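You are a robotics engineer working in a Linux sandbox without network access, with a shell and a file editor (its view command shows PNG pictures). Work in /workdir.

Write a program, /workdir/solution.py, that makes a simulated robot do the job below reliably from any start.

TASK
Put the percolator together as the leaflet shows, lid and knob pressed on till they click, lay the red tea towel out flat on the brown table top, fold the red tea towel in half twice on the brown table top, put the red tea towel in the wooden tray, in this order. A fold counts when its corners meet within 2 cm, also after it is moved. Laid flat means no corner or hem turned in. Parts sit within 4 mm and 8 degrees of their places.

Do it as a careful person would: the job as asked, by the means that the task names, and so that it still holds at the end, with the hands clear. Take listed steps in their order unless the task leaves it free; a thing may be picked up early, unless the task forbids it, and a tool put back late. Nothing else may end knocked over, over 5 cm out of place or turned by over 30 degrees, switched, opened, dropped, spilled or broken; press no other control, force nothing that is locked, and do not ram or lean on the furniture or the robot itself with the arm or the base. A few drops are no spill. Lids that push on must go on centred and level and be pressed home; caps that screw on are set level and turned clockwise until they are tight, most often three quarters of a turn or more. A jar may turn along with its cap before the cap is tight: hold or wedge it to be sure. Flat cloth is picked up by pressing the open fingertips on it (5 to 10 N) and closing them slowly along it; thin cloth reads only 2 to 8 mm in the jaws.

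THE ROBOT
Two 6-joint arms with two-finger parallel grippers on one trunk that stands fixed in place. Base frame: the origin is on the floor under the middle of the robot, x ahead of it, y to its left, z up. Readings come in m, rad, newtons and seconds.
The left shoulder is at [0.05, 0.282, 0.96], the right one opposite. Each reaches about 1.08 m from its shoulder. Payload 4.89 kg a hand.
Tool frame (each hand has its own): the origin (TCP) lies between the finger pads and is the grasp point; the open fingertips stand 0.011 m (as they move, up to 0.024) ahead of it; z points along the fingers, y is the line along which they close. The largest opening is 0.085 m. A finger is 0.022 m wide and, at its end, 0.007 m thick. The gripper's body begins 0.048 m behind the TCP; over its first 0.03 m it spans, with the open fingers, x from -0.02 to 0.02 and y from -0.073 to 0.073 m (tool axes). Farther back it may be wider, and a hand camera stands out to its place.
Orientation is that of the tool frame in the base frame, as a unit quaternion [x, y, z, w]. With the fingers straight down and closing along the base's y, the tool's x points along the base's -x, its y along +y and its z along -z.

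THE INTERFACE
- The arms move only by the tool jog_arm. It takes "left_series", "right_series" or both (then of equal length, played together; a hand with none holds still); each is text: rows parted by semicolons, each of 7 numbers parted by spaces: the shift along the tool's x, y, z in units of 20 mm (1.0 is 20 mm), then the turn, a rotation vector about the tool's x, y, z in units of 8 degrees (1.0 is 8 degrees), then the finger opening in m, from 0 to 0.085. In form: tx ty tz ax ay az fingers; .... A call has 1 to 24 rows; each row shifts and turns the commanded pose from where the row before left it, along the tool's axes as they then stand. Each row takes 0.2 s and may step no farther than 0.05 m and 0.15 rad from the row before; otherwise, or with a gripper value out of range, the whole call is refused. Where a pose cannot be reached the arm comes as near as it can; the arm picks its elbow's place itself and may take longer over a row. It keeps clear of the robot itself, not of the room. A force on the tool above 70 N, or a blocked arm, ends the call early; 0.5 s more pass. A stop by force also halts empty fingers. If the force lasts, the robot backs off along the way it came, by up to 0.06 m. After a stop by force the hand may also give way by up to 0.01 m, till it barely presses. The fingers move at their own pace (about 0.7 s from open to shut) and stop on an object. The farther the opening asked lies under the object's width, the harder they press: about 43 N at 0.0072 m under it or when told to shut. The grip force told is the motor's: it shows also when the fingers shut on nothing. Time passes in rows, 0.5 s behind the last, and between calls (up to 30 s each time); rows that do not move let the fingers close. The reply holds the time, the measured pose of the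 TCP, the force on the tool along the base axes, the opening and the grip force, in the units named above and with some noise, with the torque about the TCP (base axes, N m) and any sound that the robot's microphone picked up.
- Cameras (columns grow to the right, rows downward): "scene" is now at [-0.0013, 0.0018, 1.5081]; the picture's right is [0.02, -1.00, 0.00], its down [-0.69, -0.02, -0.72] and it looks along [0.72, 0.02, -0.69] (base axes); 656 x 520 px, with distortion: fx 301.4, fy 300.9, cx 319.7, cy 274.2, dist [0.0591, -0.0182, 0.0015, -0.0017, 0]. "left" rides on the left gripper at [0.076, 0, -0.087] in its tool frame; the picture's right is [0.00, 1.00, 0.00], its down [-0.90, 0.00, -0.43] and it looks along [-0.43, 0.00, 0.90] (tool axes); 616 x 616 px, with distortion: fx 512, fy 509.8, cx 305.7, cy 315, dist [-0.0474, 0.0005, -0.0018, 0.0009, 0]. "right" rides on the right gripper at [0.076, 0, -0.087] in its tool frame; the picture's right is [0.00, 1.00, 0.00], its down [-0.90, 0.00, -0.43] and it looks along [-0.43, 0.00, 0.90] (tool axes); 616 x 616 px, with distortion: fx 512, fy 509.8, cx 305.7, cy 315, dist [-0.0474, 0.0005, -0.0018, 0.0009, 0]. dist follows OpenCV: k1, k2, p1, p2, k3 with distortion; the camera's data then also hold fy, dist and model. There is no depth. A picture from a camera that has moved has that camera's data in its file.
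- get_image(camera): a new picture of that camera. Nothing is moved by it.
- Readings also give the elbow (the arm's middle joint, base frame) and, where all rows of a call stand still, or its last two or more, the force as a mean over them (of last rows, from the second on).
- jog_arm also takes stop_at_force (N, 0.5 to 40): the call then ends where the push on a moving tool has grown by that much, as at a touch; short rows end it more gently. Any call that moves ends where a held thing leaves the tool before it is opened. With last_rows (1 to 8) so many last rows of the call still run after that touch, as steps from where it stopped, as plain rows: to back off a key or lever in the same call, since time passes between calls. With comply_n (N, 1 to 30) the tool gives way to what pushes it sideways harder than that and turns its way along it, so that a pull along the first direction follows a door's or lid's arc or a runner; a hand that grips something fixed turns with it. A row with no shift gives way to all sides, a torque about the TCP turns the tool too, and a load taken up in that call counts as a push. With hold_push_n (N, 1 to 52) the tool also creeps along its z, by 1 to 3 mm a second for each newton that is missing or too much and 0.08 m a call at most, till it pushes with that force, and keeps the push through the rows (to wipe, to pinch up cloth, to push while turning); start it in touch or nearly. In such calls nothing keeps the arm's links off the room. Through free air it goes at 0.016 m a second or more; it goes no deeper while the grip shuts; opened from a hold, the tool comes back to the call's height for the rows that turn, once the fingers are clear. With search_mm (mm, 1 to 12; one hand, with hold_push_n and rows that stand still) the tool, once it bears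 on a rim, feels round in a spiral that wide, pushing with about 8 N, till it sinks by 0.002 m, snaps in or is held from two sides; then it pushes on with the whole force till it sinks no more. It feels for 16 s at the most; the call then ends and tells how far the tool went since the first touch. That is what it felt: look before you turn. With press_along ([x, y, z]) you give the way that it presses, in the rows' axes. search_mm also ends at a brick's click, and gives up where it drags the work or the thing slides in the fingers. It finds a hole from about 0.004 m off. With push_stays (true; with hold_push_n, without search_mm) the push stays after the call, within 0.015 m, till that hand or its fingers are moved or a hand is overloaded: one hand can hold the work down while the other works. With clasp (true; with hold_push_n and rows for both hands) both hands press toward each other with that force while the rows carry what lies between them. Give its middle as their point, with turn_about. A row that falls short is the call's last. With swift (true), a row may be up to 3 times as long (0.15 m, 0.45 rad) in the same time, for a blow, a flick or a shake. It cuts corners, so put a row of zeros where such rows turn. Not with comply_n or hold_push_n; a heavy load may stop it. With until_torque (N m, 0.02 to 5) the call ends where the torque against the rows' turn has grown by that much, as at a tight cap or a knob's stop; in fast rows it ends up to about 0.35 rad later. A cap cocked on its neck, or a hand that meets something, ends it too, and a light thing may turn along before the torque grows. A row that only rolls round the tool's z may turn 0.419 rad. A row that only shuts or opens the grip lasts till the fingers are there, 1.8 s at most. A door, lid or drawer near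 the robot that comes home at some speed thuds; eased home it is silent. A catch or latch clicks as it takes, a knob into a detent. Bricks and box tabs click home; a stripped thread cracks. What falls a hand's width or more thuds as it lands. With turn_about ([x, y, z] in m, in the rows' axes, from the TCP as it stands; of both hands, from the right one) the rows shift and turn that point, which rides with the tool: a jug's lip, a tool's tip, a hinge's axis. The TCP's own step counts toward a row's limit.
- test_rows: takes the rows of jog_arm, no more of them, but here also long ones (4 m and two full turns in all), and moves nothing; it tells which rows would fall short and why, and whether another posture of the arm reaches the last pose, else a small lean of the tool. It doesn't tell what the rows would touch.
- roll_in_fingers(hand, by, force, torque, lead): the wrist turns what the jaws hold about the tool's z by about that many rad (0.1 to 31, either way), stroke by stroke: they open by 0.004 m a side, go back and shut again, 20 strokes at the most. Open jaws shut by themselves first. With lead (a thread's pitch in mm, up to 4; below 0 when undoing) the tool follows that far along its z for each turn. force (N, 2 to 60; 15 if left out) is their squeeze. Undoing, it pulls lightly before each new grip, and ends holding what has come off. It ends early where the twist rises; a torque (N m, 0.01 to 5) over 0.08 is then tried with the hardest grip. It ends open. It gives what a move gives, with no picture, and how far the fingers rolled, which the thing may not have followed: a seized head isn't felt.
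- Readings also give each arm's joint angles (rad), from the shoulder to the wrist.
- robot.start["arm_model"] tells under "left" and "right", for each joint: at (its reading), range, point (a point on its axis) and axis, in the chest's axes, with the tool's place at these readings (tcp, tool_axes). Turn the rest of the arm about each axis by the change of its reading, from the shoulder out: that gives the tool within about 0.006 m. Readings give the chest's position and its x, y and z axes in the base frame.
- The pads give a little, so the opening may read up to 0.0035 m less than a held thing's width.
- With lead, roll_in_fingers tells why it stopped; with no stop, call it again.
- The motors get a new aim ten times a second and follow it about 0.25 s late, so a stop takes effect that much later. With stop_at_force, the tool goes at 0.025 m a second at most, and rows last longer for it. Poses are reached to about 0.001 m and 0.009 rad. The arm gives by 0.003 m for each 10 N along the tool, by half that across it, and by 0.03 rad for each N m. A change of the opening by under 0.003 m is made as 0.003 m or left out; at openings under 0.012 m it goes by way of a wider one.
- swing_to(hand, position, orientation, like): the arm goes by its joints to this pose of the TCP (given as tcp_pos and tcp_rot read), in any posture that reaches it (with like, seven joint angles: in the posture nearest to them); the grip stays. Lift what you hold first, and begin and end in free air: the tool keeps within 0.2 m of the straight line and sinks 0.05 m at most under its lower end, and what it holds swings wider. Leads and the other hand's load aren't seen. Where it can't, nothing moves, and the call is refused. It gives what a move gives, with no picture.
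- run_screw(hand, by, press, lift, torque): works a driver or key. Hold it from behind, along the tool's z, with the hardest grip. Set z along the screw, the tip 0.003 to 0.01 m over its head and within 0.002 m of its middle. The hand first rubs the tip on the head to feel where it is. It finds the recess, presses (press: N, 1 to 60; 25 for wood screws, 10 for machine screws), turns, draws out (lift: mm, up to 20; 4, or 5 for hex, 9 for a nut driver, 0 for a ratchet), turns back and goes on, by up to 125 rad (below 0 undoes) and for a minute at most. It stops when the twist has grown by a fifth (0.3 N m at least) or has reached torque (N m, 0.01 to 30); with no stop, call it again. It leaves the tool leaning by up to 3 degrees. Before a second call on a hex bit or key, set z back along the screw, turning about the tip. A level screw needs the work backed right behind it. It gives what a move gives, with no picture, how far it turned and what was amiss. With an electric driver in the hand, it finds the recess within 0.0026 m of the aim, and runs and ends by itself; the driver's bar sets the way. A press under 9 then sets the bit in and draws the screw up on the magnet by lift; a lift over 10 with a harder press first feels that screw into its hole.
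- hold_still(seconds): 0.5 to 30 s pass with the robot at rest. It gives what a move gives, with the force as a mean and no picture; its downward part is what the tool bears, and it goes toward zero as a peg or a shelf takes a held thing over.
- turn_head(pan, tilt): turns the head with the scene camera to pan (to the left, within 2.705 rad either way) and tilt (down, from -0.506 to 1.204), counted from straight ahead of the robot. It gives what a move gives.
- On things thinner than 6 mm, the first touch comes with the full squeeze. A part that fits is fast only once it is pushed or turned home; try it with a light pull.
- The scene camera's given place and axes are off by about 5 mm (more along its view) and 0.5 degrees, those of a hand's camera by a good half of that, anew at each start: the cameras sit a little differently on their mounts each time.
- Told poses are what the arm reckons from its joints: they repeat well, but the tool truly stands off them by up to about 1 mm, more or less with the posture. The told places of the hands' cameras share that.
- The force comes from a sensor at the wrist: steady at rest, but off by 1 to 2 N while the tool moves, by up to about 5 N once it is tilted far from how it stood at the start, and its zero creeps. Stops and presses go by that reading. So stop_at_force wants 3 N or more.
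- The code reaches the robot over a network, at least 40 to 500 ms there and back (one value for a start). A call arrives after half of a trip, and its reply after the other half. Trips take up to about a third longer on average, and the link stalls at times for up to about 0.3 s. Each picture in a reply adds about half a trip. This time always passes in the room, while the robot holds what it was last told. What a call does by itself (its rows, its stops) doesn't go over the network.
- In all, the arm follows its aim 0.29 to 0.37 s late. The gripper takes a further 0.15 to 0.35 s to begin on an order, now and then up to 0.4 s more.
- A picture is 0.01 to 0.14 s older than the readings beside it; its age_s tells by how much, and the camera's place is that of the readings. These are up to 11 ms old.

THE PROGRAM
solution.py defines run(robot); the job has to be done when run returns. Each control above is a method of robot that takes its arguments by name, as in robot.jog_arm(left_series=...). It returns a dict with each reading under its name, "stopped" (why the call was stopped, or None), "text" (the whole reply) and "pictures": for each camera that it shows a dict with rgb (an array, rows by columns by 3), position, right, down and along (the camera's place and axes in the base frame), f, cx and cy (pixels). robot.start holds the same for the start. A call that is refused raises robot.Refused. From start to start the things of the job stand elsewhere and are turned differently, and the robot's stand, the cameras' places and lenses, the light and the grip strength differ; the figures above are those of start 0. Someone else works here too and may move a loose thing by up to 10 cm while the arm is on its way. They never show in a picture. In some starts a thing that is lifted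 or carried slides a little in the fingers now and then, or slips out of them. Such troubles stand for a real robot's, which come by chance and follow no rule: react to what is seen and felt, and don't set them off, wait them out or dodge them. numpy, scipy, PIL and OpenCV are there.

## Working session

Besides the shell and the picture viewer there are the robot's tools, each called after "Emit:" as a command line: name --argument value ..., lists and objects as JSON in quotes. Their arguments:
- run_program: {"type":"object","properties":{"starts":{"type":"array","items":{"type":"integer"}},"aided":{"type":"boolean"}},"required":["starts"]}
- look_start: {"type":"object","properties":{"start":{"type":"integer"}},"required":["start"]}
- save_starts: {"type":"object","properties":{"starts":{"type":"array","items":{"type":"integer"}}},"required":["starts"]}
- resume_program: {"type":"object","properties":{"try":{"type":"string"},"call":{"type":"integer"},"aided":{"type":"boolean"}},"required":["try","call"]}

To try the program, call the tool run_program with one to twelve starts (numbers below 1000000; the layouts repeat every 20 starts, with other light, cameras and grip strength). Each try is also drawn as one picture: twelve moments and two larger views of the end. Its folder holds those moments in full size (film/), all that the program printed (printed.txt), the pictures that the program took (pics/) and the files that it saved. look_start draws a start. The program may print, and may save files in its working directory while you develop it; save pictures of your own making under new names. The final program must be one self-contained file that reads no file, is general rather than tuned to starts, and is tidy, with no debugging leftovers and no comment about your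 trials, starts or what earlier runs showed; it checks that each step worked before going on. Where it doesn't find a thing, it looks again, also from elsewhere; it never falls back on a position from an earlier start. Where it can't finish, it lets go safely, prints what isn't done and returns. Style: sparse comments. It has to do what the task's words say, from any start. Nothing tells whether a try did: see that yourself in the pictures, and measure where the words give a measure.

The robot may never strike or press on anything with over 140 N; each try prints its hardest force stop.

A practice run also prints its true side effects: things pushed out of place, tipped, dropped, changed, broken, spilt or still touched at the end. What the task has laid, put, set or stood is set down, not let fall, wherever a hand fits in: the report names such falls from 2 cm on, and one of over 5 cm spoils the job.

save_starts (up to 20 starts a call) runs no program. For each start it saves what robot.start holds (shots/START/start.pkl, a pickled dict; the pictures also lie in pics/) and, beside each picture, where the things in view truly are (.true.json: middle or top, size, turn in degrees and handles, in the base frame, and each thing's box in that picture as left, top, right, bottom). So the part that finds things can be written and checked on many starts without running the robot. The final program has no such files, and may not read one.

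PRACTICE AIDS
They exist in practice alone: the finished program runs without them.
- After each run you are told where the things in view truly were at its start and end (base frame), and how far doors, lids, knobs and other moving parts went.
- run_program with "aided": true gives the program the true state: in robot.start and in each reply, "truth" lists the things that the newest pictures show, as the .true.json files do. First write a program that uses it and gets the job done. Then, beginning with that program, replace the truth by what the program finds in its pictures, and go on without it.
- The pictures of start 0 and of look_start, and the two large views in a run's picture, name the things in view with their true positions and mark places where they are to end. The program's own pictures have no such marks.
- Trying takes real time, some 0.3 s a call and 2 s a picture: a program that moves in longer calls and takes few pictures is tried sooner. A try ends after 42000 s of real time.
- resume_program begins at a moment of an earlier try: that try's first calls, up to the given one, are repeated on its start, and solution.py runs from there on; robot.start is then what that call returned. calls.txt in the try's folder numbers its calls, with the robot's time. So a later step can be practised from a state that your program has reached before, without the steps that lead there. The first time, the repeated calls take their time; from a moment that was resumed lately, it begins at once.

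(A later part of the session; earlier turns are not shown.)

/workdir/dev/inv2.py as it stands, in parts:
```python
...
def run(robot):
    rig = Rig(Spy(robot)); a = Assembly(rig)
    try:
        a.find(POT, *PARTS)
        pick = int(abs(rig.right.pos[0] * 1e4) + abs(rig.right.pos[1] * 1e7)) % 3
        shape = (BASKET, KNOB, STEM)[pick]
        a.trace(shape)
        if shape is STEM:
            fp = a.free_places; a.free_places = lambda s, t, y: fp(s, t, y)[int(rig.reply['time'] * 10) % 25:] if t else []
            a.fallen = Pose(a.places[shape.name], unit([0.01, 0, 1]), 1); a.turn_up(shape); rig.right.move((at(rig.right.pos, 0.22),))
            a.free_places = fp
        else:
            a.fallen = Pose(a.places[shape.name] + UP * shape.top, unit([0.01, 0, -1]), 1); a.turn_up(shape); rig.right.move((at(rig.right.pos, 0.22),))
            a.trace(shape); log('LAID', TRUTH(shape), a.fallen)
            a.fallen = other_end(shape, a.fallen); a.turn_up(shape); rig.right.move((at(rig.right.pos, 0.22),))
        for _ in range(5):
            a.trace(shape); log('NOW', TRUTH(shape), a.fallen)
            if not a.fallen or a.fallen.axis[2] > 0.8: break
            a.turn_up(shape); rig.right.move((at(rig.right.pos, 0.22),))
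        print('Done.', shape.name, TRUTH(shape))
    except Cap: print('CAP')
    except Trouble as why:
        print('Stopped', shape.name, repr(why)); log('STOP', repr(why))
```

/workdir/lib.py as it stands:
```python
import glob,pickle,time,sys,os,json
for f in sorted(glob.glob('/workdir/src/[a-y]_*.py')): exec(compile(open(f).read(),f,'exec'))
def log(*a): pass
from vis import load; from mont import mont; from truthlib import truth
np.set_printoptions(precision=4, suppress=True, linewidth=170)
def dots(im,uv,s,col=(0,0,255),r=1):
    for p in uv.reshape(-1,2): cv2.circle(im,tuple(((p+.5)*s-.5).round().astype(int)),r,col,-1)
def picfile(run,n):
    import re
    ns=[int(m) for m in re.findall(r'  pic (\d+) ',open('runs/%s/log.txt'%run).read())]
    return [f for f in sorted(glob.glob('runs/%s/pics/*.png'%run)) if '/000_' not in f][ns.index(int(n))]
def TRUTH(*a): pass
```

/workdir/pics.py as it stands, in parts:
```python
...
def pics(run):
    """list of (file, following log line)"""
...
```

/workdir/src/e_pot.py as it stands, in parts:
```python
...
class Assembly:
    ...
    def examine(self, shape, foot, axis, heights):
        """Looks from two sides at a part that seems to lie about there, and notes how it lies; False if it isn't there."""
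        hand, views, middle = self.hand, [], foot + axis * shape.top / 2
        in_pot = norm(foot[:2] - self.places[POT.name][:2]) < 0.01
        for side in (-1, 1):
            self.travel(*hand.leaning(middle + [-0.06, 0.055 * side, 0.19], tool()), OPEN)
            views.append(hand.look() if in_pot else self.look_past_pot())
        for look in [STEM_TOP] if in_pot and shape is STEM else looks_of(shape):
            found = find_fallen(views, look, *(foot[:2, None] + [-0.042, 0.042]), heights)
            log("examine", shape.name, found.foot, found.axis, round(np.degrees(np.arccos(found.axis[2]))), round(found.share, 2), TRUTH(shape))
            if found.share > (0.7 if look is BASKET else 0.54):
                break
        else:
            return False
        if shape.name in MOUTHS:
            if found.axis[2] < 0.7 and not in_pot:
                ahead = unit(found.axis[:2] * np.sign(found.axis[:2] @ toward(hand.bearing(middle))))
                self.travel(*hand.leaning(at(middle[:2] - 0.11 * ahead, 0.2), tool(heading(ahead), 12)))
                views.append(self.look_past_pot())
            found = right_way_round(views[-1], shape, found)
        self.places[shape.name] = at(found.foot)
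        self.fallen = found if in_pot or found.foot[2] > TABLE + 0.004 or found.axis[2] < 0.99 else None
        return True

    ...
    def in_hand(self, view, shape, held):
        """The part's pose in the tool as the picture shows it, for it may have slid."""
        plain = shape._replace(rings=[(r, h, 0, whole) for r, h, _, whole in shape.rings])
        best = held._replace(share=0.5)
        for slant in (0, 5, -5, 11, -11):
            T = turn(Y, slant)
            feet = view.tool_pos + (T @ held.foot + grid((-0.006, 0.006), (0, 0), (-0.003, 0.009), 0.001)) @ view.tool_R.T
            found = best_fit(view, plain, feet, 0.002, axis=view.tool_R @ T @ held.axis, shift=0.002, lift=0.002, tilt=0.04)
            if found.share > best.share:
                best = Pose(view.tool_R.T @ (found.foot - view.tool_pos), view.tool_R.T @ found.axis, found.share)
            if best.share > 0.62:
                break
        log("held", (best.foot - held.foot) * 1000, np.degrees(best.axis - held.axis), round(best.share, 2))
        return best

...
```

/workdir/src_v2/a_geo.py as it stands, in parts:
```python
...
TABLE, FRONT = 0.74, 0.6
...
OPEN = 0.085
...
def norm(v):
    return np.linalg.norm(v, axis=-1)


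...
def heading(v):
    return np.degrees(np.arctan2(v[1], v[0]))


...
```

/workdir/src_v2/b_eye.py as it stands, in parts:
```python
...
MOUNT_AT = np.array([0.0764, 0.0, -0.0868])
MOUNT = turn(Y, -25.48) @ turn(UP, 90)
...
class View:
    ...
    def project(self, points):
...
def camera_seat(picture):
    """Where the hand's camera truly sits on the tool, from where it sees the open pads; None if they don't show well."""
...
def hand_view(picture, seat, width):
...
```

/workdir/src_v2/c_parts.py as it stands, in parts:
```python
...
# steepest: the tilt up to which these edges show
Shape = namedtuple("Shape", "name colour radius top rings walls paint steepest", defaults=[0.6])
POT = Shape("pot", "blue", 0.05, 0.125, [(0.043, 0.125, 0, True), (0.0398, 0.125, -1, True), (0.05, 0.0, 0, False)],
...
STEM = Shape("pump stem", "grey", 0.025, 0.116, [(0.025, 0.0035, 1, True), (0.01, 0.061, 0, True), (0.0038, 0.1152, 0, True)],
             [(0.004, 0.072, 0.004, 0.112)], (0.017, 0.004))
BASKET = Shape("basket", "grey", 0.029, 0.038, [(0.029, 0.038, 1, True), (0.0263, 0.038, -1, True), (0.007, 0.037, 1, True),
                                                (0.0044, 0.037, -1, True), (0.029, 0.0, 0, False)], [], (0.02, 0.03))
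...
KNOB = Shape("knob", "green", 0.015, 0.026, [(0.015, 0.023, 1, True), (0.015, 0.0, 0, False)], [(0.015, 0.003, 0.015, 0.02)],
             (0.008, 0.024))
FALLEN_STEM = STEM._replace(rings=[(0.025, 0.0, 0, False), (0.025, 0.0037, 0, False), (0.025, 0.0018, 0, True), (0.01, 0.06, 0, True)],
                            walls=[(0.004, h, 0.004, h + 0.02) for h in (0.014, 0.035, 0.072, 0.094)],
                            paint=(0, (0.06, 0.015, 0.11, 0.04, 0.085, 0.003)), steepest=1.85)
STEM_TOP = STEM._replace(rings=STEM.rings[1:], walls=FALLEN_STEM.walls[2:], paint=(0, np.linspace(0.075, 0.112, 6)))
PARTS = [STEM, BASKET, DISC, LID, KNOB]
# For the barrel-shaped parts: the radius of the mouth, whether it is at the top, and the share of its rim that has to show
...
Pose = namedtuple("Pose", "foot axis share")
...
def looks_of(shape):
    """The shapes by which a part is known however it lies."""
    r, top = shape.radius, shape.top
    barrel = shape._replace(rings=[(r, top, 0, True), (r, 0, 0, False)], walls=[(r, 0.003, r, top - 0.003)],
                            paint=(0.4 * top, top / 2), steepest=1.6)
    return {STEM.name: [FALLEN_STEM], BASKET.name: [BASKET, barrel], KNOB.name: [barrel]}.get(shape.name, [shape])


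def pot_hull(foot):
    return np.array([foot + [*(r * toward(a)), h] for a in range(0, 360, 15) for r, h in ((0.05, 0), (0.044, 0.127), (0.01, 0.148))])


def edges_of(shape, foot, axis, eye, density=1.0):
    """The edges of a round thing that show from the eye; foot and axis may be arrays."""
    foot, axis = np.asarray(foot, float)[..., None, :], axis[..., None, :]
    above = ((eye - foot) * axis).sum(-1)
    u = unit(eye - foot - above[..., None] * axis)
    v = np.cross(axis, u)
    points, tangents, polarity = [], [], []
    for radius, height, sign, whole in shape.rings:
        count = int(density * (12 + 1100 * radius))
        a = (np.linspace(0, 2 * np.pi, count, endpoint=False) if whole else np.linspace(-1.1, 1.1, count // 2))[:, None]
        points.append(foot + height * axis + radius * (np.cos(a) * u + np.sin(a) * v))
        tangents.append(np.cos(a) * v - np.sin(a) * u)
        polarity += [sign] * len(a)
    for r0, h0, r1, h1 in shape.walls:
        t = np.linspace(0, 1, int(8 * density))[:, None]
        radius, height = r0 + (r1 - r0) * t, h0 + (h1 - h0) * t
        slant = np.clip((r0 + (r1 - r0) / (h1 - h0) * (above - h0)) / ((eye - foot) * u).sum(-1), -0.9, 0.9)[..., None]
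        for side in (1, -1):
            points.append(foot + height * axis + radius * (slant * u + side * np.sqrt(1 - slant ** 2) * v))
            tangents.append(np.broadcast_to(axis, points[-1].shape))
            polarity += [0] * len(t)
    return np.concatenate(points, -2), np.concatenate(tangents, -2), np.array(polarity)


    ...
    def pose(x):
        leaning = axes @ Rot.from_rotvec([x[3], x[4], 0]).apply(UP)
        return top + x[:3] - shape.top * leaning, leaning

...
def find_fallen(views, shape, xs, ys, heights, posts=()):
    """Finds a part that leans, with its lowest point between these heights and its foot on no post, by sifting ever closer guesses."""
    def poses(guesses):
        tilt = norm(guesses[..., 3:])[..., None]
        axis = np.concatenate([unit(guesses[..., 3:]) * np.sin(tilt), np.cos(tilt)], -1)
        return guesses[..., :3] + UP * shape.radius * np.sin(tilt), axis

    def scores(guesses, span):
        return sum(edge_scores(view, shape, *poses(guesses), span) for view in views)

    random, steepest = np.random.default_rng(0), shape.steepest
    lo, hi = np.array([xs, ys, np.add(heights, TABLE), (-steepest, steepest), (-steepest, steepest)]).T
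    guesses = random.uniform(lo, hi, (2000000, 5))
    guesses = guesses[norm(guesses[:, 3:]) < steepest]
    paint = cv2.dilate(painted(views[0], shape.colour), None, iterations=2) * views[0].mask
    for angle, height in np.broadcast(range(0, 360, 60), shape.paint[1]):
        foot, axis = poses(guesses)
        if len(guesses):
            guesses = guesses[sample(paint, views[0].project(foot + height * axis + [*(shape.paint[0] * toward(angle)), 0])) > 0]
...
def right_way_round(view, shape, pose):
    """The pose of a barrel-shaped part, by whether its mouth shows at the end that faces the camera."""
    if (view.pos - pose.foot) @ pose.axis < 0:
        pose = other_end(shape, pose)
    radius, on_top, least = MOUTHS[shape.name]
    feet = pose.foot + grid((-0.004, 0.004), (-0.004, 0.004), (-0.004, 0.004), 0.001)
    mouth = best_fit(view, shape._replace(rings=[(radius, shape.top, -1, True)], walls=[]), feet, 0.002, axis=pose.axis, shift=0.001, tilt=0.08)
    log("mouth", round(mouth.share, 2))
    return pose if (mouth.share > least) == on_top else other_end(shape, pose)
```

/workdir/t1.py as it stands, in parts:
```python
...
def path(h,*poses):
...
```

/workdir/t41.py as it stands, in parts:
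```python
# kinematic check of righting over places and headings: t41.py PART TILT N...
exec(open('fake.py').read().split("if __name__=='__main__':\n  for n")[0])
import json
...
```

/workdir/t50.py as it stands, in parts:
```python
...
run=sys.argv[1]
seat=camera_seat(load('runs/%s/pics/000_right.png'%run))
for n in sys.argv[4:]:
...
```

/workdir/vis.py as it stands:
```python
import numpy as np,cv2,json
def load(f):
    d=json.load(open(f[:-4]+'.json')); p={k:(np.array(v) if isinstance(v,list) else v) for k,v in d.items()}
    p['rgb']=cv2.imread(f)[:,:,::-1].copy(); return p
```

```bash
cd /workdir && cat > t67.py <<'E'
# examine views of the knob: crops with the fitted model; collects the cases
from lib import *
import re
cases=[]
for d in sorted(glob.glob('runs/0[45]*_start*')):
    if not os.path.exists(d+'/log.txt') or not glob.glob(d+'/pics/*.png'): continue
    L=open(d+'/log.txt').read().split('\n'); pics=[]
    for l in L:
        m=re.search(r'  pic (\d+) ',l)
        if m: pics.append(int(m.group(1)))
        m=re.search(r"examine knob \[(.*?)\] \[(.*?)\] (\d+) ([\d.]+) \{'centre': (\[.*?\]), 'tilt': (\d+)",l)
        if m: cases.append((d[5:],pics[-2:],np.array(eval(m.group(5))),int(m.group(6)),Pose(np.array(m.group(1).split(),float),np.array(m.group(2).split(),float),float(m.group(4)))))
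def views_of(c):
    seat=camera_seat(load('runs/%s/pics/000_right.png'%c[0]))
    return [hand_view(load(picfile(c[0],n)),seat or (MOUNT_AT,MOUNT),OPEN) for n in c[1]]
def crop(v,c,shape,pose,txt):
    u=v.project(c[2]).round().astype(int); im=cv2.resize(cv2.getRectSubPix(v.rgb,(110,110),(float(u[0]),float(u[1])))[:,:,::-1],None,fx=2,fy=2,interpolation=cv2.INTER_CUBIC)
    dots(im,v.project(edges_of(shape,pose.foot,pose.axis,v.pos)[0])-u+54.5,2); cv2.putText(im,txt,(3,14),0,0.45,(0,255,255),1); return im
def sheet(ims):
    while len(ims)%8: ims.append(ims[0]*0)
    cv2.imwrite('v/a.png',np.vstack([np.hstack(ims[i:i+8]) for i in range(0,len(ims),8)]))
if __name__=='__main__':
    ims=[]
    for c in cases:
        print(c[0],c[1],c[3],c[4].share)
        if 60<c[3]<120: ims+=[crop(v,c,looks_of(KNOB)[0],c[4],'%s %d %.2f'%(c[0][-3:],c[1][1],c[4].share)) for v in views_of(c)]
    sheet(ims[:48])
E
python3 t67.py | tr '\n' ';'
```

```text
054_start1029 [79, 81] 180 0.8;059_start250 [6, 8] 0 0.76;059_start250 [30, 32] 90 0.59;059_start250 [56, 58] 180 0.93;059_start250 [76, 78] 180 0.92;059_start250 [99, 101] 90 0.54;059_start250 [122, 124] 90 0.23;059_start250 [128, 130] 90 0.35;059_start250 [134, 136] 90 0.6;059_start255 [12, 14] 0 0.81;059_start255 [34, 36] 90 0.45;059_start255 [40, 42] 90 0.51;059_start255 [58, 60] 90 0.56;059_start255 [80, 82] 90 0.51;059_start255 [100, 102] 90 0.49;059_start257 [8, 10] 0 0.78;059_start257 [28, 30] 180 0.54;059_start257 [52, 54] 180 0.53;059_start257 [58, 60] 180 0.78;059_start257 [82, 84] 90 0.54;059_start257 [108, 110] 0 0.88;
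```

View /workdir/v/a.png

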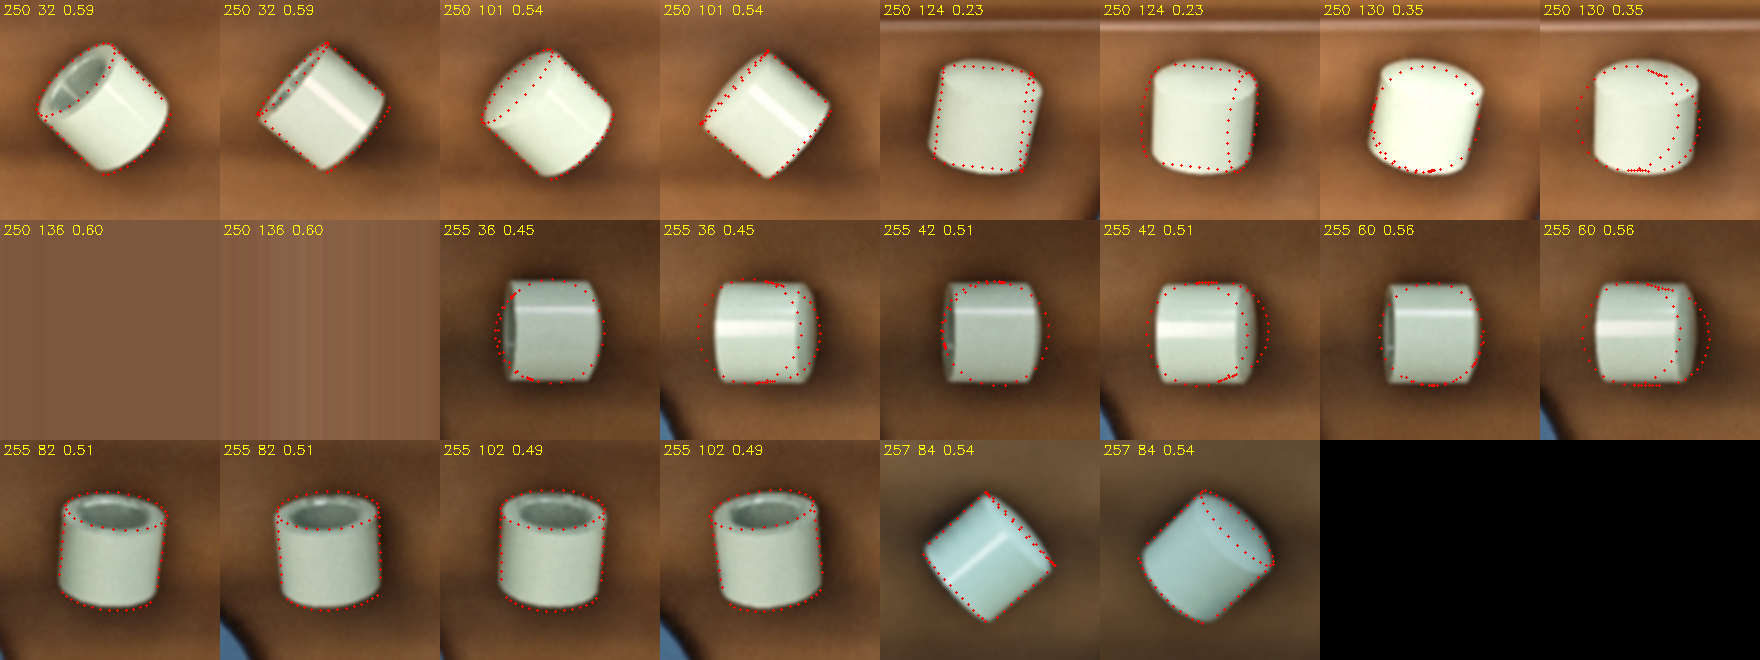

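```bash
cd /workdir && sed -n 1,7p src/c_parts.py && python3 - <<'E'
p='src/c_parts.py'; s=open(p).read()
s=s.replace('"name colour radius top rings walls paint steepest", defaults=[0.6])','"name colour radius top rings walls paint tilts", defaults=[(0, 0.6)])')
s=s.replace('steepest=1.85)','tilts=(0, 1.85))').replace('steepest=1.6)','tilts=(0, 1.6))')
s=s.replace('''    return {STEM.name: [FALLEN_STEM], BASKET.name: [BASKET, barrel], KNOB.name: [barrel]}.get(shape.name, [shape])''',
'''    lying = barrel._replace(rings=[(r, top - 0.001, 0, False), (r, 0.001, 0, False)], tilts=(1.57, 1.6))
    return {STEM.name: [FALLEN_STEM], BASKET.name: [BASKET, barrel], KNOB.name: [lying, barrel]}.get(shape.name, [shape])''')
s=s.replace('''        points.append(foot + height * axis + radius * (np.cos(a) * u + np.sin(a) * v))
''','''        if not whole and shape.tilts[0]:
            a = a + np.pi * ((above - height) * (height - shape.top / 2) > 0)[..., None]
        points.append(foot + height * axis + radius * (np.cos(a) * u + np.sin(a) * v))
''')
s=s.replace("polarity += [sign] * len(a)","polarity += [sign] * a.shape[-2]")
s=s.replace("tilt = norm(guesses[..., 3:])[..., None]","tilt = np.maximum(norm(guesses[..., 3:]), least)[..., None]")
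s=s.replace("random, steepest = np.random.default_rng(0), shape.steepest","random, (least, steepest) = np.random.default_rng(0), shape.tilts")
open(p,'w').write(s)
E
grep -n steepest src/*.py | cut -c1-120; cat > t68.py <<'E'
exec(open('t67.py').read().split("if __name__")[0])
ims=[]; e=float(sys.argv[1])
ly=looks_of(KNOB)[0]._replace(rings=[(0.015,0.026-e,0,False),(0.015,e,0,False)])
for c in cases:
    if c[1][1]==136: continue
    vs=views_of(c); t0=time.time(); ctr=c[2][:2]+[0.008,-0.006]
    f=find_fallen(vs,ly,*(ctr[:,None]+[-0.042,0.042]),(0,0.02))
    print(c[0][-4:],c[1][1],'tilt',c[3],'old',c[4].share,'new %.2f'%f.share,'err',((f.foot+f.axis*0.013-c[2])*1000).round(1),round(heading(f.axis)),'%.1fs'%(time.time()-t0))
    ims+=[crop(v,c,ly,f,'%s %d %.2f'%(c[0][-3:],c[3],f.share)) for v in vs]
sheet(ims)
E
python3 t68.py 0.001
```

```text
# The percolator's parts as the cameras see them

# rings: (radius, height, polarity, whole); walls: (radius, height) at both ends; paint: (radius, height) of a plain ring;
# steepest: the tilt up to which these edges show
Shape = namedtuple("Shape", "name colour radius top rings walls paint steepest", defaults=[0.6])
src/c_parts.py:6:# steepest: the tilt up to which these edges show
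src/c_parts.py:141:    random, (least, steepest) = np.random.default_rng(0), shape.tilts
src/c_parts.py:142:    lo, hi = np.array([xs, ys, np.add(heights, TABLE), (-steepest, steepest), (-steepest, steepest)])
src/c_parts.py:144:    guesses = guesses[norm(guesses[:, 3:]) < steepest]
1029 81 tilt 180 old 0.8 new 0.44 err [ 2.4 -1.6  2. ] 30 0.9s
t250 8 tilt 0 old 0.76 new 0.42 err [-3.1 -1.3  4.8] 179 0.8s
t250 32 tilt 90 old 0.59 new 0.74 err [-1.3 -2.2  1.7] 43 0.9s
t250 58 tilt 180 old 0.93 new 0.42 err [-0.2 -1.7  1.4] 18 0.9s
t250 78 tilt 180 old 0.92 new 0.39 err [-2.9 -1.8  7.7] -2 1.0s
t250 101 tilt 90 old 0.54 new 0.92 err [ 1.2 -1.3  1.8] -134 0.8s
t250 124 tilt 90 old 0.23 new 0.89 err [ 1.1 -1.4  1.3] 173 0.9s
t250 130 tilt 90 old 0.35 new 0.85 err [ 2.4 -1.2  0.1] 176 0.8s
t255 14 tilt 0 old 0.81 new 0.39 err [-1.5  0.6  3.7] 170 0.9s
t255 36 tilt 90 old 0.45 new 0.93 err [ 0.6 -0.3  0.8] -90 0.8s
t255 42 tilt 90 old 0.51 new 0.85 err [-0.  -0.7  2.2] -92 1.0s
t255 60 tilt 90 old 0.56 new 0.89 err [-0.3 -1.   2.7] -87 0.8s
t255 82 tilt 90 old 0.51 new 0.75 err [-0.9 -0.   1.2] -5 1.0s
t255 102 tilt 90 old 0.49 new 1.00 err [-0.6  0.   0.1] -180 0.8s
t257 10 tilt 0 old 0.78 new 0.40 err [-1.8  0.6  3.4] -10 1.0s
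t257 30 tilt 180 old 0.54 new 0.44 err [1.8 0.4 1.1] 24 0.9s
t257 54 tilt 180 old 0.53 new 0.39 err [ 1.2 -0.5  2. ] -25 1.0s
t257 60 tilt 180 old 0.78 new 0.33 err [ 1.4 -0.1  2. ] 156 0.9s
t257 84 tilt 90 old 0.54 new 0.75 err [ 0.6 -0.8  3.4] 132 1.0s
t257 110 tilt 0 old 0.88 new 0.34 err [-1.7 -0.4  3.7] -3 0.9s
```

View /workdir/v/a.png

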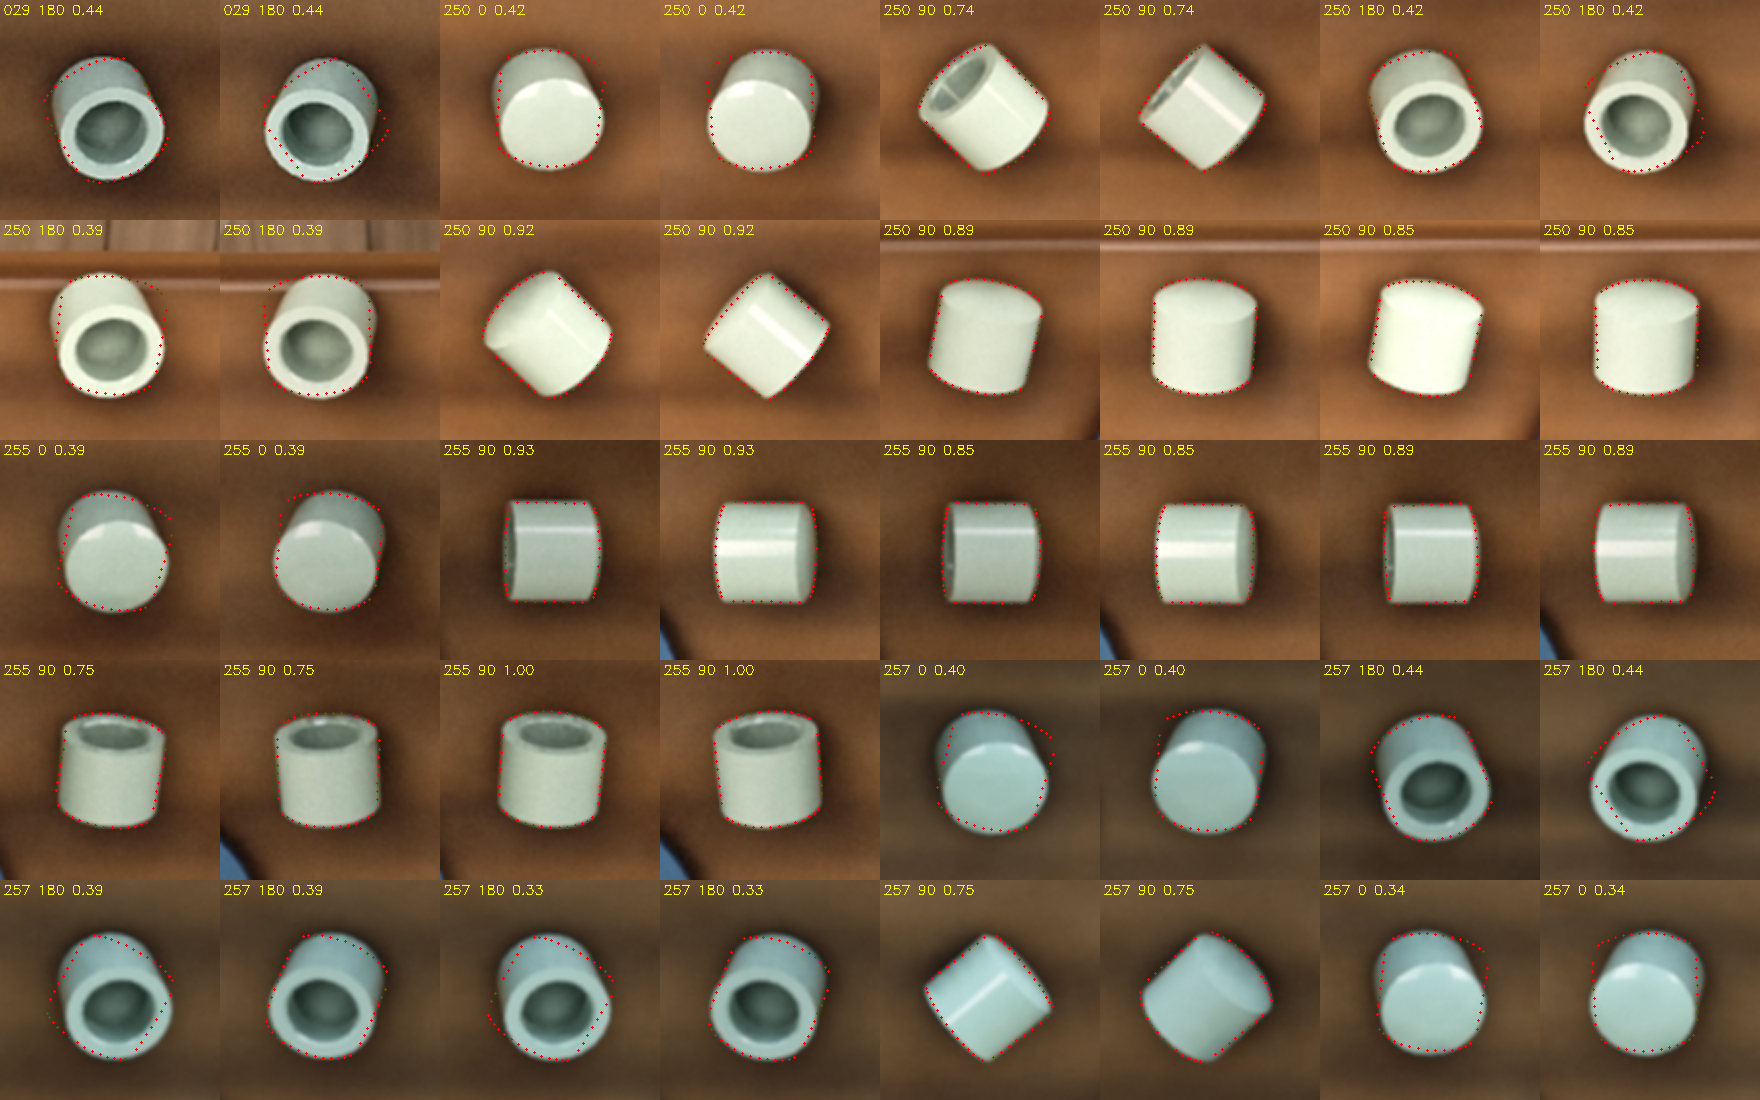

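```bash
cd /workdir && sed -n 142p src/c_parts.py; cat > t69.py <<'E'
# inverted knob: why 0.53?
exec(open('t67.py').read().split("if __name__")[0])
ims=[]
for c in cases:
    if 60<c[3]<120: continue
    vs=views_of(c); out=[]
    for k in range(3):
        ctr=c[2][:2]+np.random.default_rng(k).normal(size=2)*0.008
        f=find_fallen(vs,looks_of(KNOB)[1],*(ctr[:,None]+[-0.042,0.042]),(0,0.02)); out.append((round(f.share,2),round(np.degrees(np.arccos(f.axis[2])))))
    g=find_fallen(vs,looks_of(KNOB)[1]._replace(tilts=(0,0.3)),*(ctr[:,None]+[-0.042,0.042]),(0,0.02))
    print(c[0][-4:],c[1][1],c[3],c[4].share,out,round(g.share,2))
E
python3 t69.py
```

```text
    lo, hi = np.array([xs, ys, np.add(heights, TABLE), (-steepest, steepest), (-steepest, steepest)]).T
1029 81 180 0.8 [(np.float64(0.84), 4), (np.float64(0.87), 2), (np.float64(0.82), 3)] 0.88
t250 8 0 0.76 [(np.float64(0.8), 3), (np.float64(0.77), 1), (np.float64(0.81), 4)] 0.76
t250 58 180 0.93 [(np.float64(0.88), 5), (np.float64(0.89), 4), (np.float64(0.89), 4)] 0.91
t250 78 180 0.92 [(np.float64(0.97), 3), (np.float64(0.94), 3), (np.float64(0.85), 2)] 0.59
t255 14 0 0.81 [(np.float64(0.82), 4), (np.float64(0.91), 3), (np.float64(0.92), 3)] 0.88
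t257 10 0 0.78 [(np.float64(0.78), 2), (np.float64(0.81), 2), (np.float64(0.82), 4)] 0.82
t257 30 180 0.54 [(np.float64(0.53), 9), (np.float64(0.47), 10), (np.float64(0.48), 10)] 0.52
t257 54 180 0.53 [(np.float64(0.51), 10), (np.float64(0.5), 10), (np.float64(0.54), 8)] 0.52
t257 60 180 0.78 [(np.float64(0.92), 3), (np.float64(0.51), 9), (np.float64(0.47), 10)] 0.54
t257 110 0 0.88 [(np.float64(0.91), 2), (np.float64(0.78), 1), (np.float64(0.76), 1)] 0.84
```

```bash
cd /workdir && python3 - <<'E'
import re
p='src/c_parts.py'; s=open(p).read()
head,rest=s[:s.index('PARTS = [')],s[s.index('PARTS = ['):]
head=re.sub(r', True\)',', ALL)',head); head=re.sub(r', False\)',', NEAR)',head)
head=head.replace('''# rings: (radius, height, polarity, whole); walls: (radius, height) at both ends; paint: (radius, height) of a plain ring;
# steepest: the tilt up to which these edges show
''','''# rings: (radius, height, polarity, the part that shows); walls: (radius, height) at both ends;
# paint: (radius, height) of a plain ring; tilts: the span of tilts in which these edges show
ALL, NEAR, OUTER = range(3)
''')
rest=rest.replace("rings=[(r, top, 0, True), (r, 0, 0, False)]","rings=[(r, top, 0, ALL), (r, 0, 0, NEAR)]")
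rest=rest.replace('''    lying = barrel._replace(rings=[(r, top - 0.001, 0, False), (r, 0.001, 0, False)], tilts=(1.57, 1.6))
    return {STEM.name: [FALLEN_STEM], BASKET.name: [BASKET, barrel], KNOB.name: [lying, barrel]}.get(shape.name, [shape])''',
'''    outlines = [barrel._replace(rings=[(r, top - 0.001, 0, OUTER), (r, 0.001, 0, OUTER)], tilts=tilts) for tilts in ((0, 0.2), (1.57, 1.6))]
    return {STEM.name: [FALLEN_STEM], BASKET.name: [BASKET, barrel], KNOB.name: outlines + [barrel]}.get(shape.name, [shape])''')
rest=rest.replace("for radius, height, sign, whole in shape.rings:","for radius, height, sign, part in shape.rings:")
rest=rest.replace("endpoint=False) if whole else","endpoint=False) if part == ALL else")
rest=rest.replace("if not whole and shape.tilts[0]:","if part == OUTER:")
rest=rest.replace("(radius, shape.top, -1, True)","(radius, shape.top, -1, ALL)")
open(p,'w').write(head+rest)
p='src/e_pot.py'; s=open(p).read()
s=s.replace("[(r, h, 0, whole) for r, h, _, whole in shape.rings]","[(r, h, 0, part) for r, h, _, part in shape.rings]")
open(p,'w').write(s)
E
grep -n "rings\|whole" src/[a-e]*.py | cut -c1-150; cat > t69.py <<'E'
exec(open('t67.py').read().split("if __name__")[0])
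for c in cases:
    if c[1][1]==136: continue
    vs=views_of(c); out=[]
    for look in looks_of(KNOB):
        o=[]
        for k in range(2):
            ctr=c[2][:2]+np.random.default_rng(k).normal(size=2)*0.008
            f=find_fallen(vs,look,*(ctr[:,None]+[-0.042,0.042]),(0,0.02)); o.append('%.2f/%2d/%.1f/%4.1f'%(f.share,np.degrees(np.arccos(f.axis[2])),1000*norm((f.foot+0.013*f.axis-c[2])[:2]),1000*(f.foot[2]-TABLE)))
        out.append(' '.join(o))
    print(c[0][-4:],'%3d %3d'%(c[1][1],c[3]),' | '.join(out))
E
python3 t69.py
```

```text
src/c_parts.py:5:# rings: (radius, height, polarity, the part that shows); walls: (radius, height) at both ends;
src/c_parts.py:8:Shape = namedtuple("Shape", "name colour radius top rings walls paint tilts", defaults=[(0, 0.6)])
src/c_parts.py:20:FALLEN_STEM = STEM._replace(rings=[(0.025, 0.0, 0, NEAR), (0.025, 0.0037, 0, NEAR), (0.025, 0.0018, 0, ALL), (0.01, 0.06, 0, ALL)],
src/c_parts.py:23:STEM_TOP = STEM._replace(rings=STEM.rings[1:], walls=FALLEN_STEM.walls[2:], paint=(0, np.linspace(0.075, 0.112, 6)))
src/c_parts.py:34:    barrel = shape._replace(rings=[(r, top, 0, ALL), (r, 0, 0, NEAR)], walls=[(r, 0.003, r, top - 0.003)],
src/c_parts.py:36:    outlines = [barrel._replace(rings=[(r, top - 0.001, 0, OUTER), (r, 0.001, 0, OUTER)], tilts=tilts) for tilts in ((0, 0.2), (1.57
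src/c_parts.py:51:    for radius, height, sign, part in shape.rings:
src/c_parts.py:175:    mouth = best_fit(view, shape._replace(rings=[(radius, shape.top, -1, ALL)], walls=[]), feet, 0.002, axis=pose.axis, shift=0.001
src/e_pot.py:287:        plain = shape._replace(rings=[(r, h, 0, part) for r, h, _, part in shape.rings])
src/e_pot.py:306:        """Brings the held part to its seat; False if it left the fingers on the way."""
1029  81 180 0.86/ 2/2.7/ 1.9 0.73/ 0/2.4/ 4.2 | 0.45/89/2.7/15.0 0.47/89/0.8/15.0 | 0.84/ 4/3.0/ 2.3 0.87/ 2/2.7/ 1.4
t250   8   0 0.72/ 3/1.3/ 0.9 0.68/ 0/1.9/ 2.7 | 0.42/89/2.8/16.7 0.39/89/3.0/17.4 | 0.80/ 3/1.9/ 1.9 0.77/ 0/1.7/ 2.0
t250  32  90 0.55/11/2.2/ 3.0 0.58/11/2.2/ 3.0 | 0.78/89/2.4/15.3 0.69/89/2.3/15.6 | 0.63/91/2.0/15.0 0.70/93/2.4/15.8
t250  58 180 0.98/ 1/2.2/ 0.6 0.94/ 2/2.0/ 1.8 | 0.45/94/1.5/15.5 0.50/95/1.4/15.7 | 0.88/ 4/2.6/ 1.2 0.89/ 4/2.4/ 1.3
t250  78 180 0.99/ 0/2.8/ 0.2 0.69/ 6/1.8/ 2.7 | 0.35/89/3.5/20.9 0.40/89/3.4/20.8 | 0.97/ 3/2.1/ 2.4 0.94/ 3/2.5/ 1.9
t250 101  90 0.47/11/1.0/ 3.4 0.50/11/0.6/ 3.7 | 0.90/89/1.4/18.1 0.93/89/1.7/15.6 | 0.59/99/1.6/18.2 0.62/98/1.8/17.4
t250 124  90 0.28/11/2.3/ 7.4 0.38/15/1.0/ 4.1 | 0.86/89/2.6/15.3 0.77/89/1.5/19.0 | 0.20/16/2.3/ 6.5 0.17/16/2.2/ 6.4
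t250 130  90 0.33/ 5/1.9/ 4.2 0.34/ 6/1.4/ 5.3 | 0.76/89/2.9/15.4 0.89/89/1.7/16.0 | 0.22/91/4.0/15.0 0.17/17/2.0/ 6.4
t255  14   0 0.95/ 3/0.2/ 1.0 0.60/ 5/0.6/ 2.3 | 0.41/89/1.7/16.5 0.38/89/1.8/16.7 | 0.82/ 3/0.8/ 2.4 0.91/ 2/0.5/ 1.3
t255  36  90 0.41/11/2.2/ 2.9 0.47/13/1.7/ 3.5 | 0.93/89/1.1/17.3 0.84/89/0.8/17.0 | 0.53/24/1.3/ 6.1 0.48/30/0.4/ 7.7
t255  42  90 0.39/12/1.3/ 3.4 0.39/13/1.6/ 3.5 | 0.69/89/0.7/15.9 0.95/89/1.1/17.8 | 0.47/25/1.6/ 7.0 0.53/23/1.3/ 5.9
t255  60  90 0.42/12/1.4/ 3.4 0.44/12/1.5/ 3.4 | 0.97/89/0.6/15.0 0.94/89/0.7/17.1 | 0.51/28/0.5/ 7.4 0.39/25/1.2/ 6.4
t255  82  90 0.40/ 2/0.4/ 1.1 0.40/ 4/0.4/ 1.1 | 0.91/89/0.8/16.6 0.91/89/0.1/15.7 | 0.53/91/0.7/16.1 0.57/91/0.5/16.0
t255 102  90 0.35/ 2/0.5/ 1.2 0.38/ 2/0.6/ 0.7 | 0.98/89/1.6/16.9 1.00/89/0.1/15.1 | 0.47/91/0.4/15.4 0.47/91/0.5/15.9
t257  10   0 0.90/ 2/0.4/ 0.7 0.73/ 4/0.2/ 1.2 | 0.40/89/1.1/15.2 0.35/90/0.8/15.0 | 0.78/ 1/0.6/ 0.8 0.81/ 2/0.7/ 1.4
t257  30 180 0.99/ 1/1.0/ 2.2 0.69/ 6/0.7/ 4.0 | 0.47/99/2.8/15.9 0.35/89/1.3/15.1 | 0.53/ 8/1.7/ 2.2 0.47/ 9/1.6/ 2.5
t257  54 180 0.75/ 7/1.3/ 2.2 0.76/ 0/1.4/ 6.6 | 0.36/89/1.3/15.0 0.36/89/1.2/15.0 | 0.51/ 9/1.1/ 2.5 0.50/ 9/1.1/ 2.5
t257  60 180 0.76/ 5/1.1/ 3.1 0.68/ 5/1.1/ 3.8 | 0.32/89/1.2/15.0 0.33/89/1.2/15.0 | 0.92/ 2/1.2/ 1.6 0.51/ 9/1.2/ 2.4
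t257  84  90 0.48/11/2.3/ 3.4 0.48/11/2.2/ 3.3 | 0.84/89/2.1/17.0 0.91/89/2.6/16.7 | 0.49/96/3.1/15.2 0.61/99/2.6/17.0
t257 110   0 0.68/ 4/0.6/ 1.4 0.84/ 4/0.3/ 1.9 | 0.35/89/1.9/16.8 0.35/89/2.0/17.2 | 0.91/ 2/0.4/ 0.8 0.78/ 1/0.7/ 1.2
```

```bash
cd /workdir && python3 - <<'E'
p='src/c_parts.py'; s=open(p).read()
s=s.replace('''# paint: (radius, height) of a plain ring; tilts: the span of tilts in which these edges show
''','''# paint: (radius, height) of a plain ring; tilts: the span of tilts in which these edges show; least: the share of them to be seen
''')
s=s.replace('paint tilts", defaults=[(0, 0.6)])','paint tilts least", defaults=[(0, 0.6), 0.54])')
s=s.replace("(0.029, 0.0, 0, NEAR)], [], (0.02, 0.03))","(0.029, 0.0, 0, NEAR)], [], (0.02, 0.03), least=0.7)")
a=s.index("    barrel = shape._replace("); b=s.index("\n\n\ndef pot_hull")
s=s[:a]+'''    barrel = shape._replace(rings=[(r, top, 0, ALL), (r, 0, 0, NEAR)], walls=[(r, 0.003, r, top - 0.003)],
                            paint=(0.4 * top, top / 2), tilts=(0, 1.6), least=0.54)
    outline = barrel._replace(rings=[(r, top - 0.001, 0, OUTER), (r, 0.001, 0, OUTER)], least=0.6)
    knob = [barrel._replace(least=0.72), outline._replace(tilts=(1.57, 1.6)), outline._replace(tilts=(0, 1.2))]
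    return {STEM.name: [FALLEN_STEM], BASKET.name: [BASKET, barrel], KNOB.name: knob}.get(shape.name, [shape])'''+s[b:]
open(p,'w').write(s)
p='src/e_pot.py'; s=open(p).read()
s=s.replace("if found.share > (0.7 if look is BASKET else 0.54):","if found.share > look.least:")
open(p,'w').write(s)
E
sed -n 5,16p src/c_parts.py; python3 t69.py
```

```text
# rings: (radius, height, polarity, the part that shows); walls: (radius, height) at both ends;
# paint: (radius, height) of a plain ring; tilts: the span of tilts in which these edges show; least: the share of them to be seen
ALL, NEAR, OUTER = range(3)
Shape = namedtuple("Shape", "name colour radius top rings walls paint tilts least", defaults=[(0, 0.6), 0.54])
POT = Shape("pot", "blue", 0.05, 0.125, [(0.043, 0.125, 0, ALL), (0.0398, 0.125, -1, ALL), (0.05, 0.0, 0, NEAR)],
            [(0.0497, 0.005, 0.0433, 0.12)], (0.036, 0.118))
STEM = Shape("pump stem", "grey", 0.025, 0.116, [(0.025, 0.0035, 1, ALL), (0.01, 0.061, 0, ALL), (0.0038, 0.1152, 0, ALL)],
             [(0.004, 0.072, 0.004, 0.112)], (0.017, 0.004))
BASKET = Shape("basket", "grey", 0.029, 0.038, [(0.029, 0.038, 1, ALL), (0.0263, 0.038, -1, ALL), (0.007, 0.037, 1, ALL),
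                                                (0.0044, 0.037, -1, ALL), (0.029, 0.0, 0, NEAR)], [], (0.02, 0.03), least=0.7)
DISC = Shape("spreader disc", "grey", 0.03, 0.014, [(0.0297, 0.0033, 1, ALL), (0.008, 0.014, 0, ALL), (0.0044, 0.014, -1, ALL)],
             [], (0.026, 0.003))
1029  81 180 0.84/ 4/3.0/ 2.3 0.87/ 2/2.7/ 1.4 | 0.45/89/2.7/15.0 0.47/89/0.8/15.0 | 0.86/ 2/2.1/ 3.0 0.76/ 1/2.0/ 3.8
t250   8   0 0.80/ 3/1.9/ 1.9 0.77/ 0/1.7/ 2.0 | 0.42/89/2.8/16.7 0.39/89/3.0/17.4 | 0.98/ 2/1.2/ 0.7 0.68/ 1/1.9/ 2.7
t250  32  90 0.63/91/2.0/15.0 0.70/93/2.4/15.8 | 0.78/89/2.4/15.3 0.69/89/2.3/15.6 | 0.48/10/2.1/ 2.6 0.60/75/2.3/14.6
t250  58 180 0.88/ 4/2.6/ 1.2 0.89/ 4/2.4/ 1.3 | 0.45/94/1.5/15.5 0.50/95/1.4/15.7 | 0.60/ 5/2.5/ 4.1 0.67/ 7/2.8/ 5.2
t250  78 180 0.97/ 3/2.1/ 2.4 0.94/ 3/2.5/ 1.9 | 0.35/89/3.5/20.9 0.40/89/3.4/20.8 | 0.74/ 2/1.9/ 4.6 0.98/ 1/2.1/ 4.8
t250 101  90 0.59/99/1.6/18.2 0.62/98/1.8/17.4 | 0.90/89/1.4/18.1 0.93/89/1.7/15.6 | 0.77/90/1.1/15.9 0.34/66/0.6/14.2
t250 124  90 0.20/16/2.3/ 6.5 0.17/16/2.2/ 6.4 | 0.86/89/2.6/15.3 0.77/89/1.5/19.0 | 0.50/43/1.9/10.3 0.56/43/1.7/10.3
t250 130  90 0.22/91/4.0/15.0 0.17/17/2.0/ 6.4 | 0.76/89/2.9/15.4 0.89/89/1.7/16.0 | 0.49/43/1.6/10.3 0.49/41/1.6/10.1
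t255  14   0 0.82/ 3/0.8/ 2.4 0.91/ 2/0.5/ 1.3 | 0.41/89/1.7/16.5 0.38/89/1.8/16.7 | 0.72/ 3/0.8/ 1.3 0.88/ 1/1.3/ 3.4
t255  36  90 0.53/24/1.3/ 6.1 0.48/30/0.4/ 7.7 | 0.93/89/1.1/17.3 0.84/89/0.8/17.0 | 0.52/48/0.8/11.3 0.59/49/0.6/11.4
t255  42  90 0.47/25/1.6/ 7.0 0.53/23/1.3/ 5.9 | 0.69/89/0.7/15.9 0.95/89/1.1/17.8 | 0.66/49/1.1/11.4 0.62/50/1.1/11.6
t255  60  90 0.51/28/0.5/ 7.4 0.39/25/1.2/ 6.4 | 0.97/89/0.6/15.0 0.94/89/0.7/17.1 | 0.43/47/1.0/11.0 0.42/45/1.1/10.8
t255  82  90 0.53/91/0.7/16.1 0.57/91/0.5/16.0 | 0.91/89/0.8/16.6 0.91/89/0.1/15.7 | 0.50/38/1.7/ 9.3 0.48/44/2.1/10.5
t255 102  90 0.47/91/0.4/15.4 0.47/91/0.5/15.9 | 0.98/89/1.6/16.9 1.00/89/0.1/15.1 | 0.55/43/2.1/10.3 0.56/43/2.1/10.3
t257  10   0 0.78/ 1/0.6/ 0.8 0.81/ 2/0.7/ 1.4 | 0.40/89/1.1/15.2 0.35/90/0.8/15.0 | 0.82/ 3/0.6/ 1.1 0.94/ 2/0.2/ 0.9
t257  30 180 0.53/ 8/1.7/ 2.2 0.47/ 9/1.6/ 2.5 | 0.47/99/2.8/15.9 0.35/89/1.3/15.1 | 0.66/ 5/1.2/ 4.2 0.85/ 3/1.0/ 3.9
t257  54 180 0.51/ 9/1.1/ 2.5 0.50/ 9/1.1/ 2.5 | 0.36/89/1.3/15.0 0.36/89/1.2/15.0 | 0.88/ 0/0.8/ 6.6 0.57/ 9/0.7/ 2.9
t257  60 180 0.92/ 2/1.2/ 1.6 0.51/ 9/1.2/ 2.4 | 0.32/89/1.2/15.0 0.33/89/1.2/15.0 | 0.97/ 4/0.3/ 5.9 0.61/ 7/1.0/ 2.4
t257  84  90 0.49/96/3.1/15.2 0.61/99/2.6/17.0 | 0.84/89/2.1/17.0 0.91/89/2.6/16.7 | 0.38/61/1.8/13.3 0.64/84/1.2/16.9
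t257 110   0 0.91/ 2/0.4/ 0.8 0.78/ 1/0.7/ 1.2 | 0.35/89/1.9/16.8 0.35/89/2.0/17.2 | 0.94/ 3/1.0/ 1.3 0.78/ 5/0.4/ 2.5
```

```bash
cd /workdir && sed 's/shape = (BASKET, KNOB, STEM)\[pick\]/shape = KNOB/; s/for _ in range(5):/for _ in range(7):/' dev/inv2.py > dev/inv3.py && cat src/[a-y]_*.py dev/dbg.py dev/inv3.py > solution.py; echo "CAP=480" >> solution.py; python3 -c "import ast;ast.parse(open('solution.py').read())"
```

```text
(no output)
```

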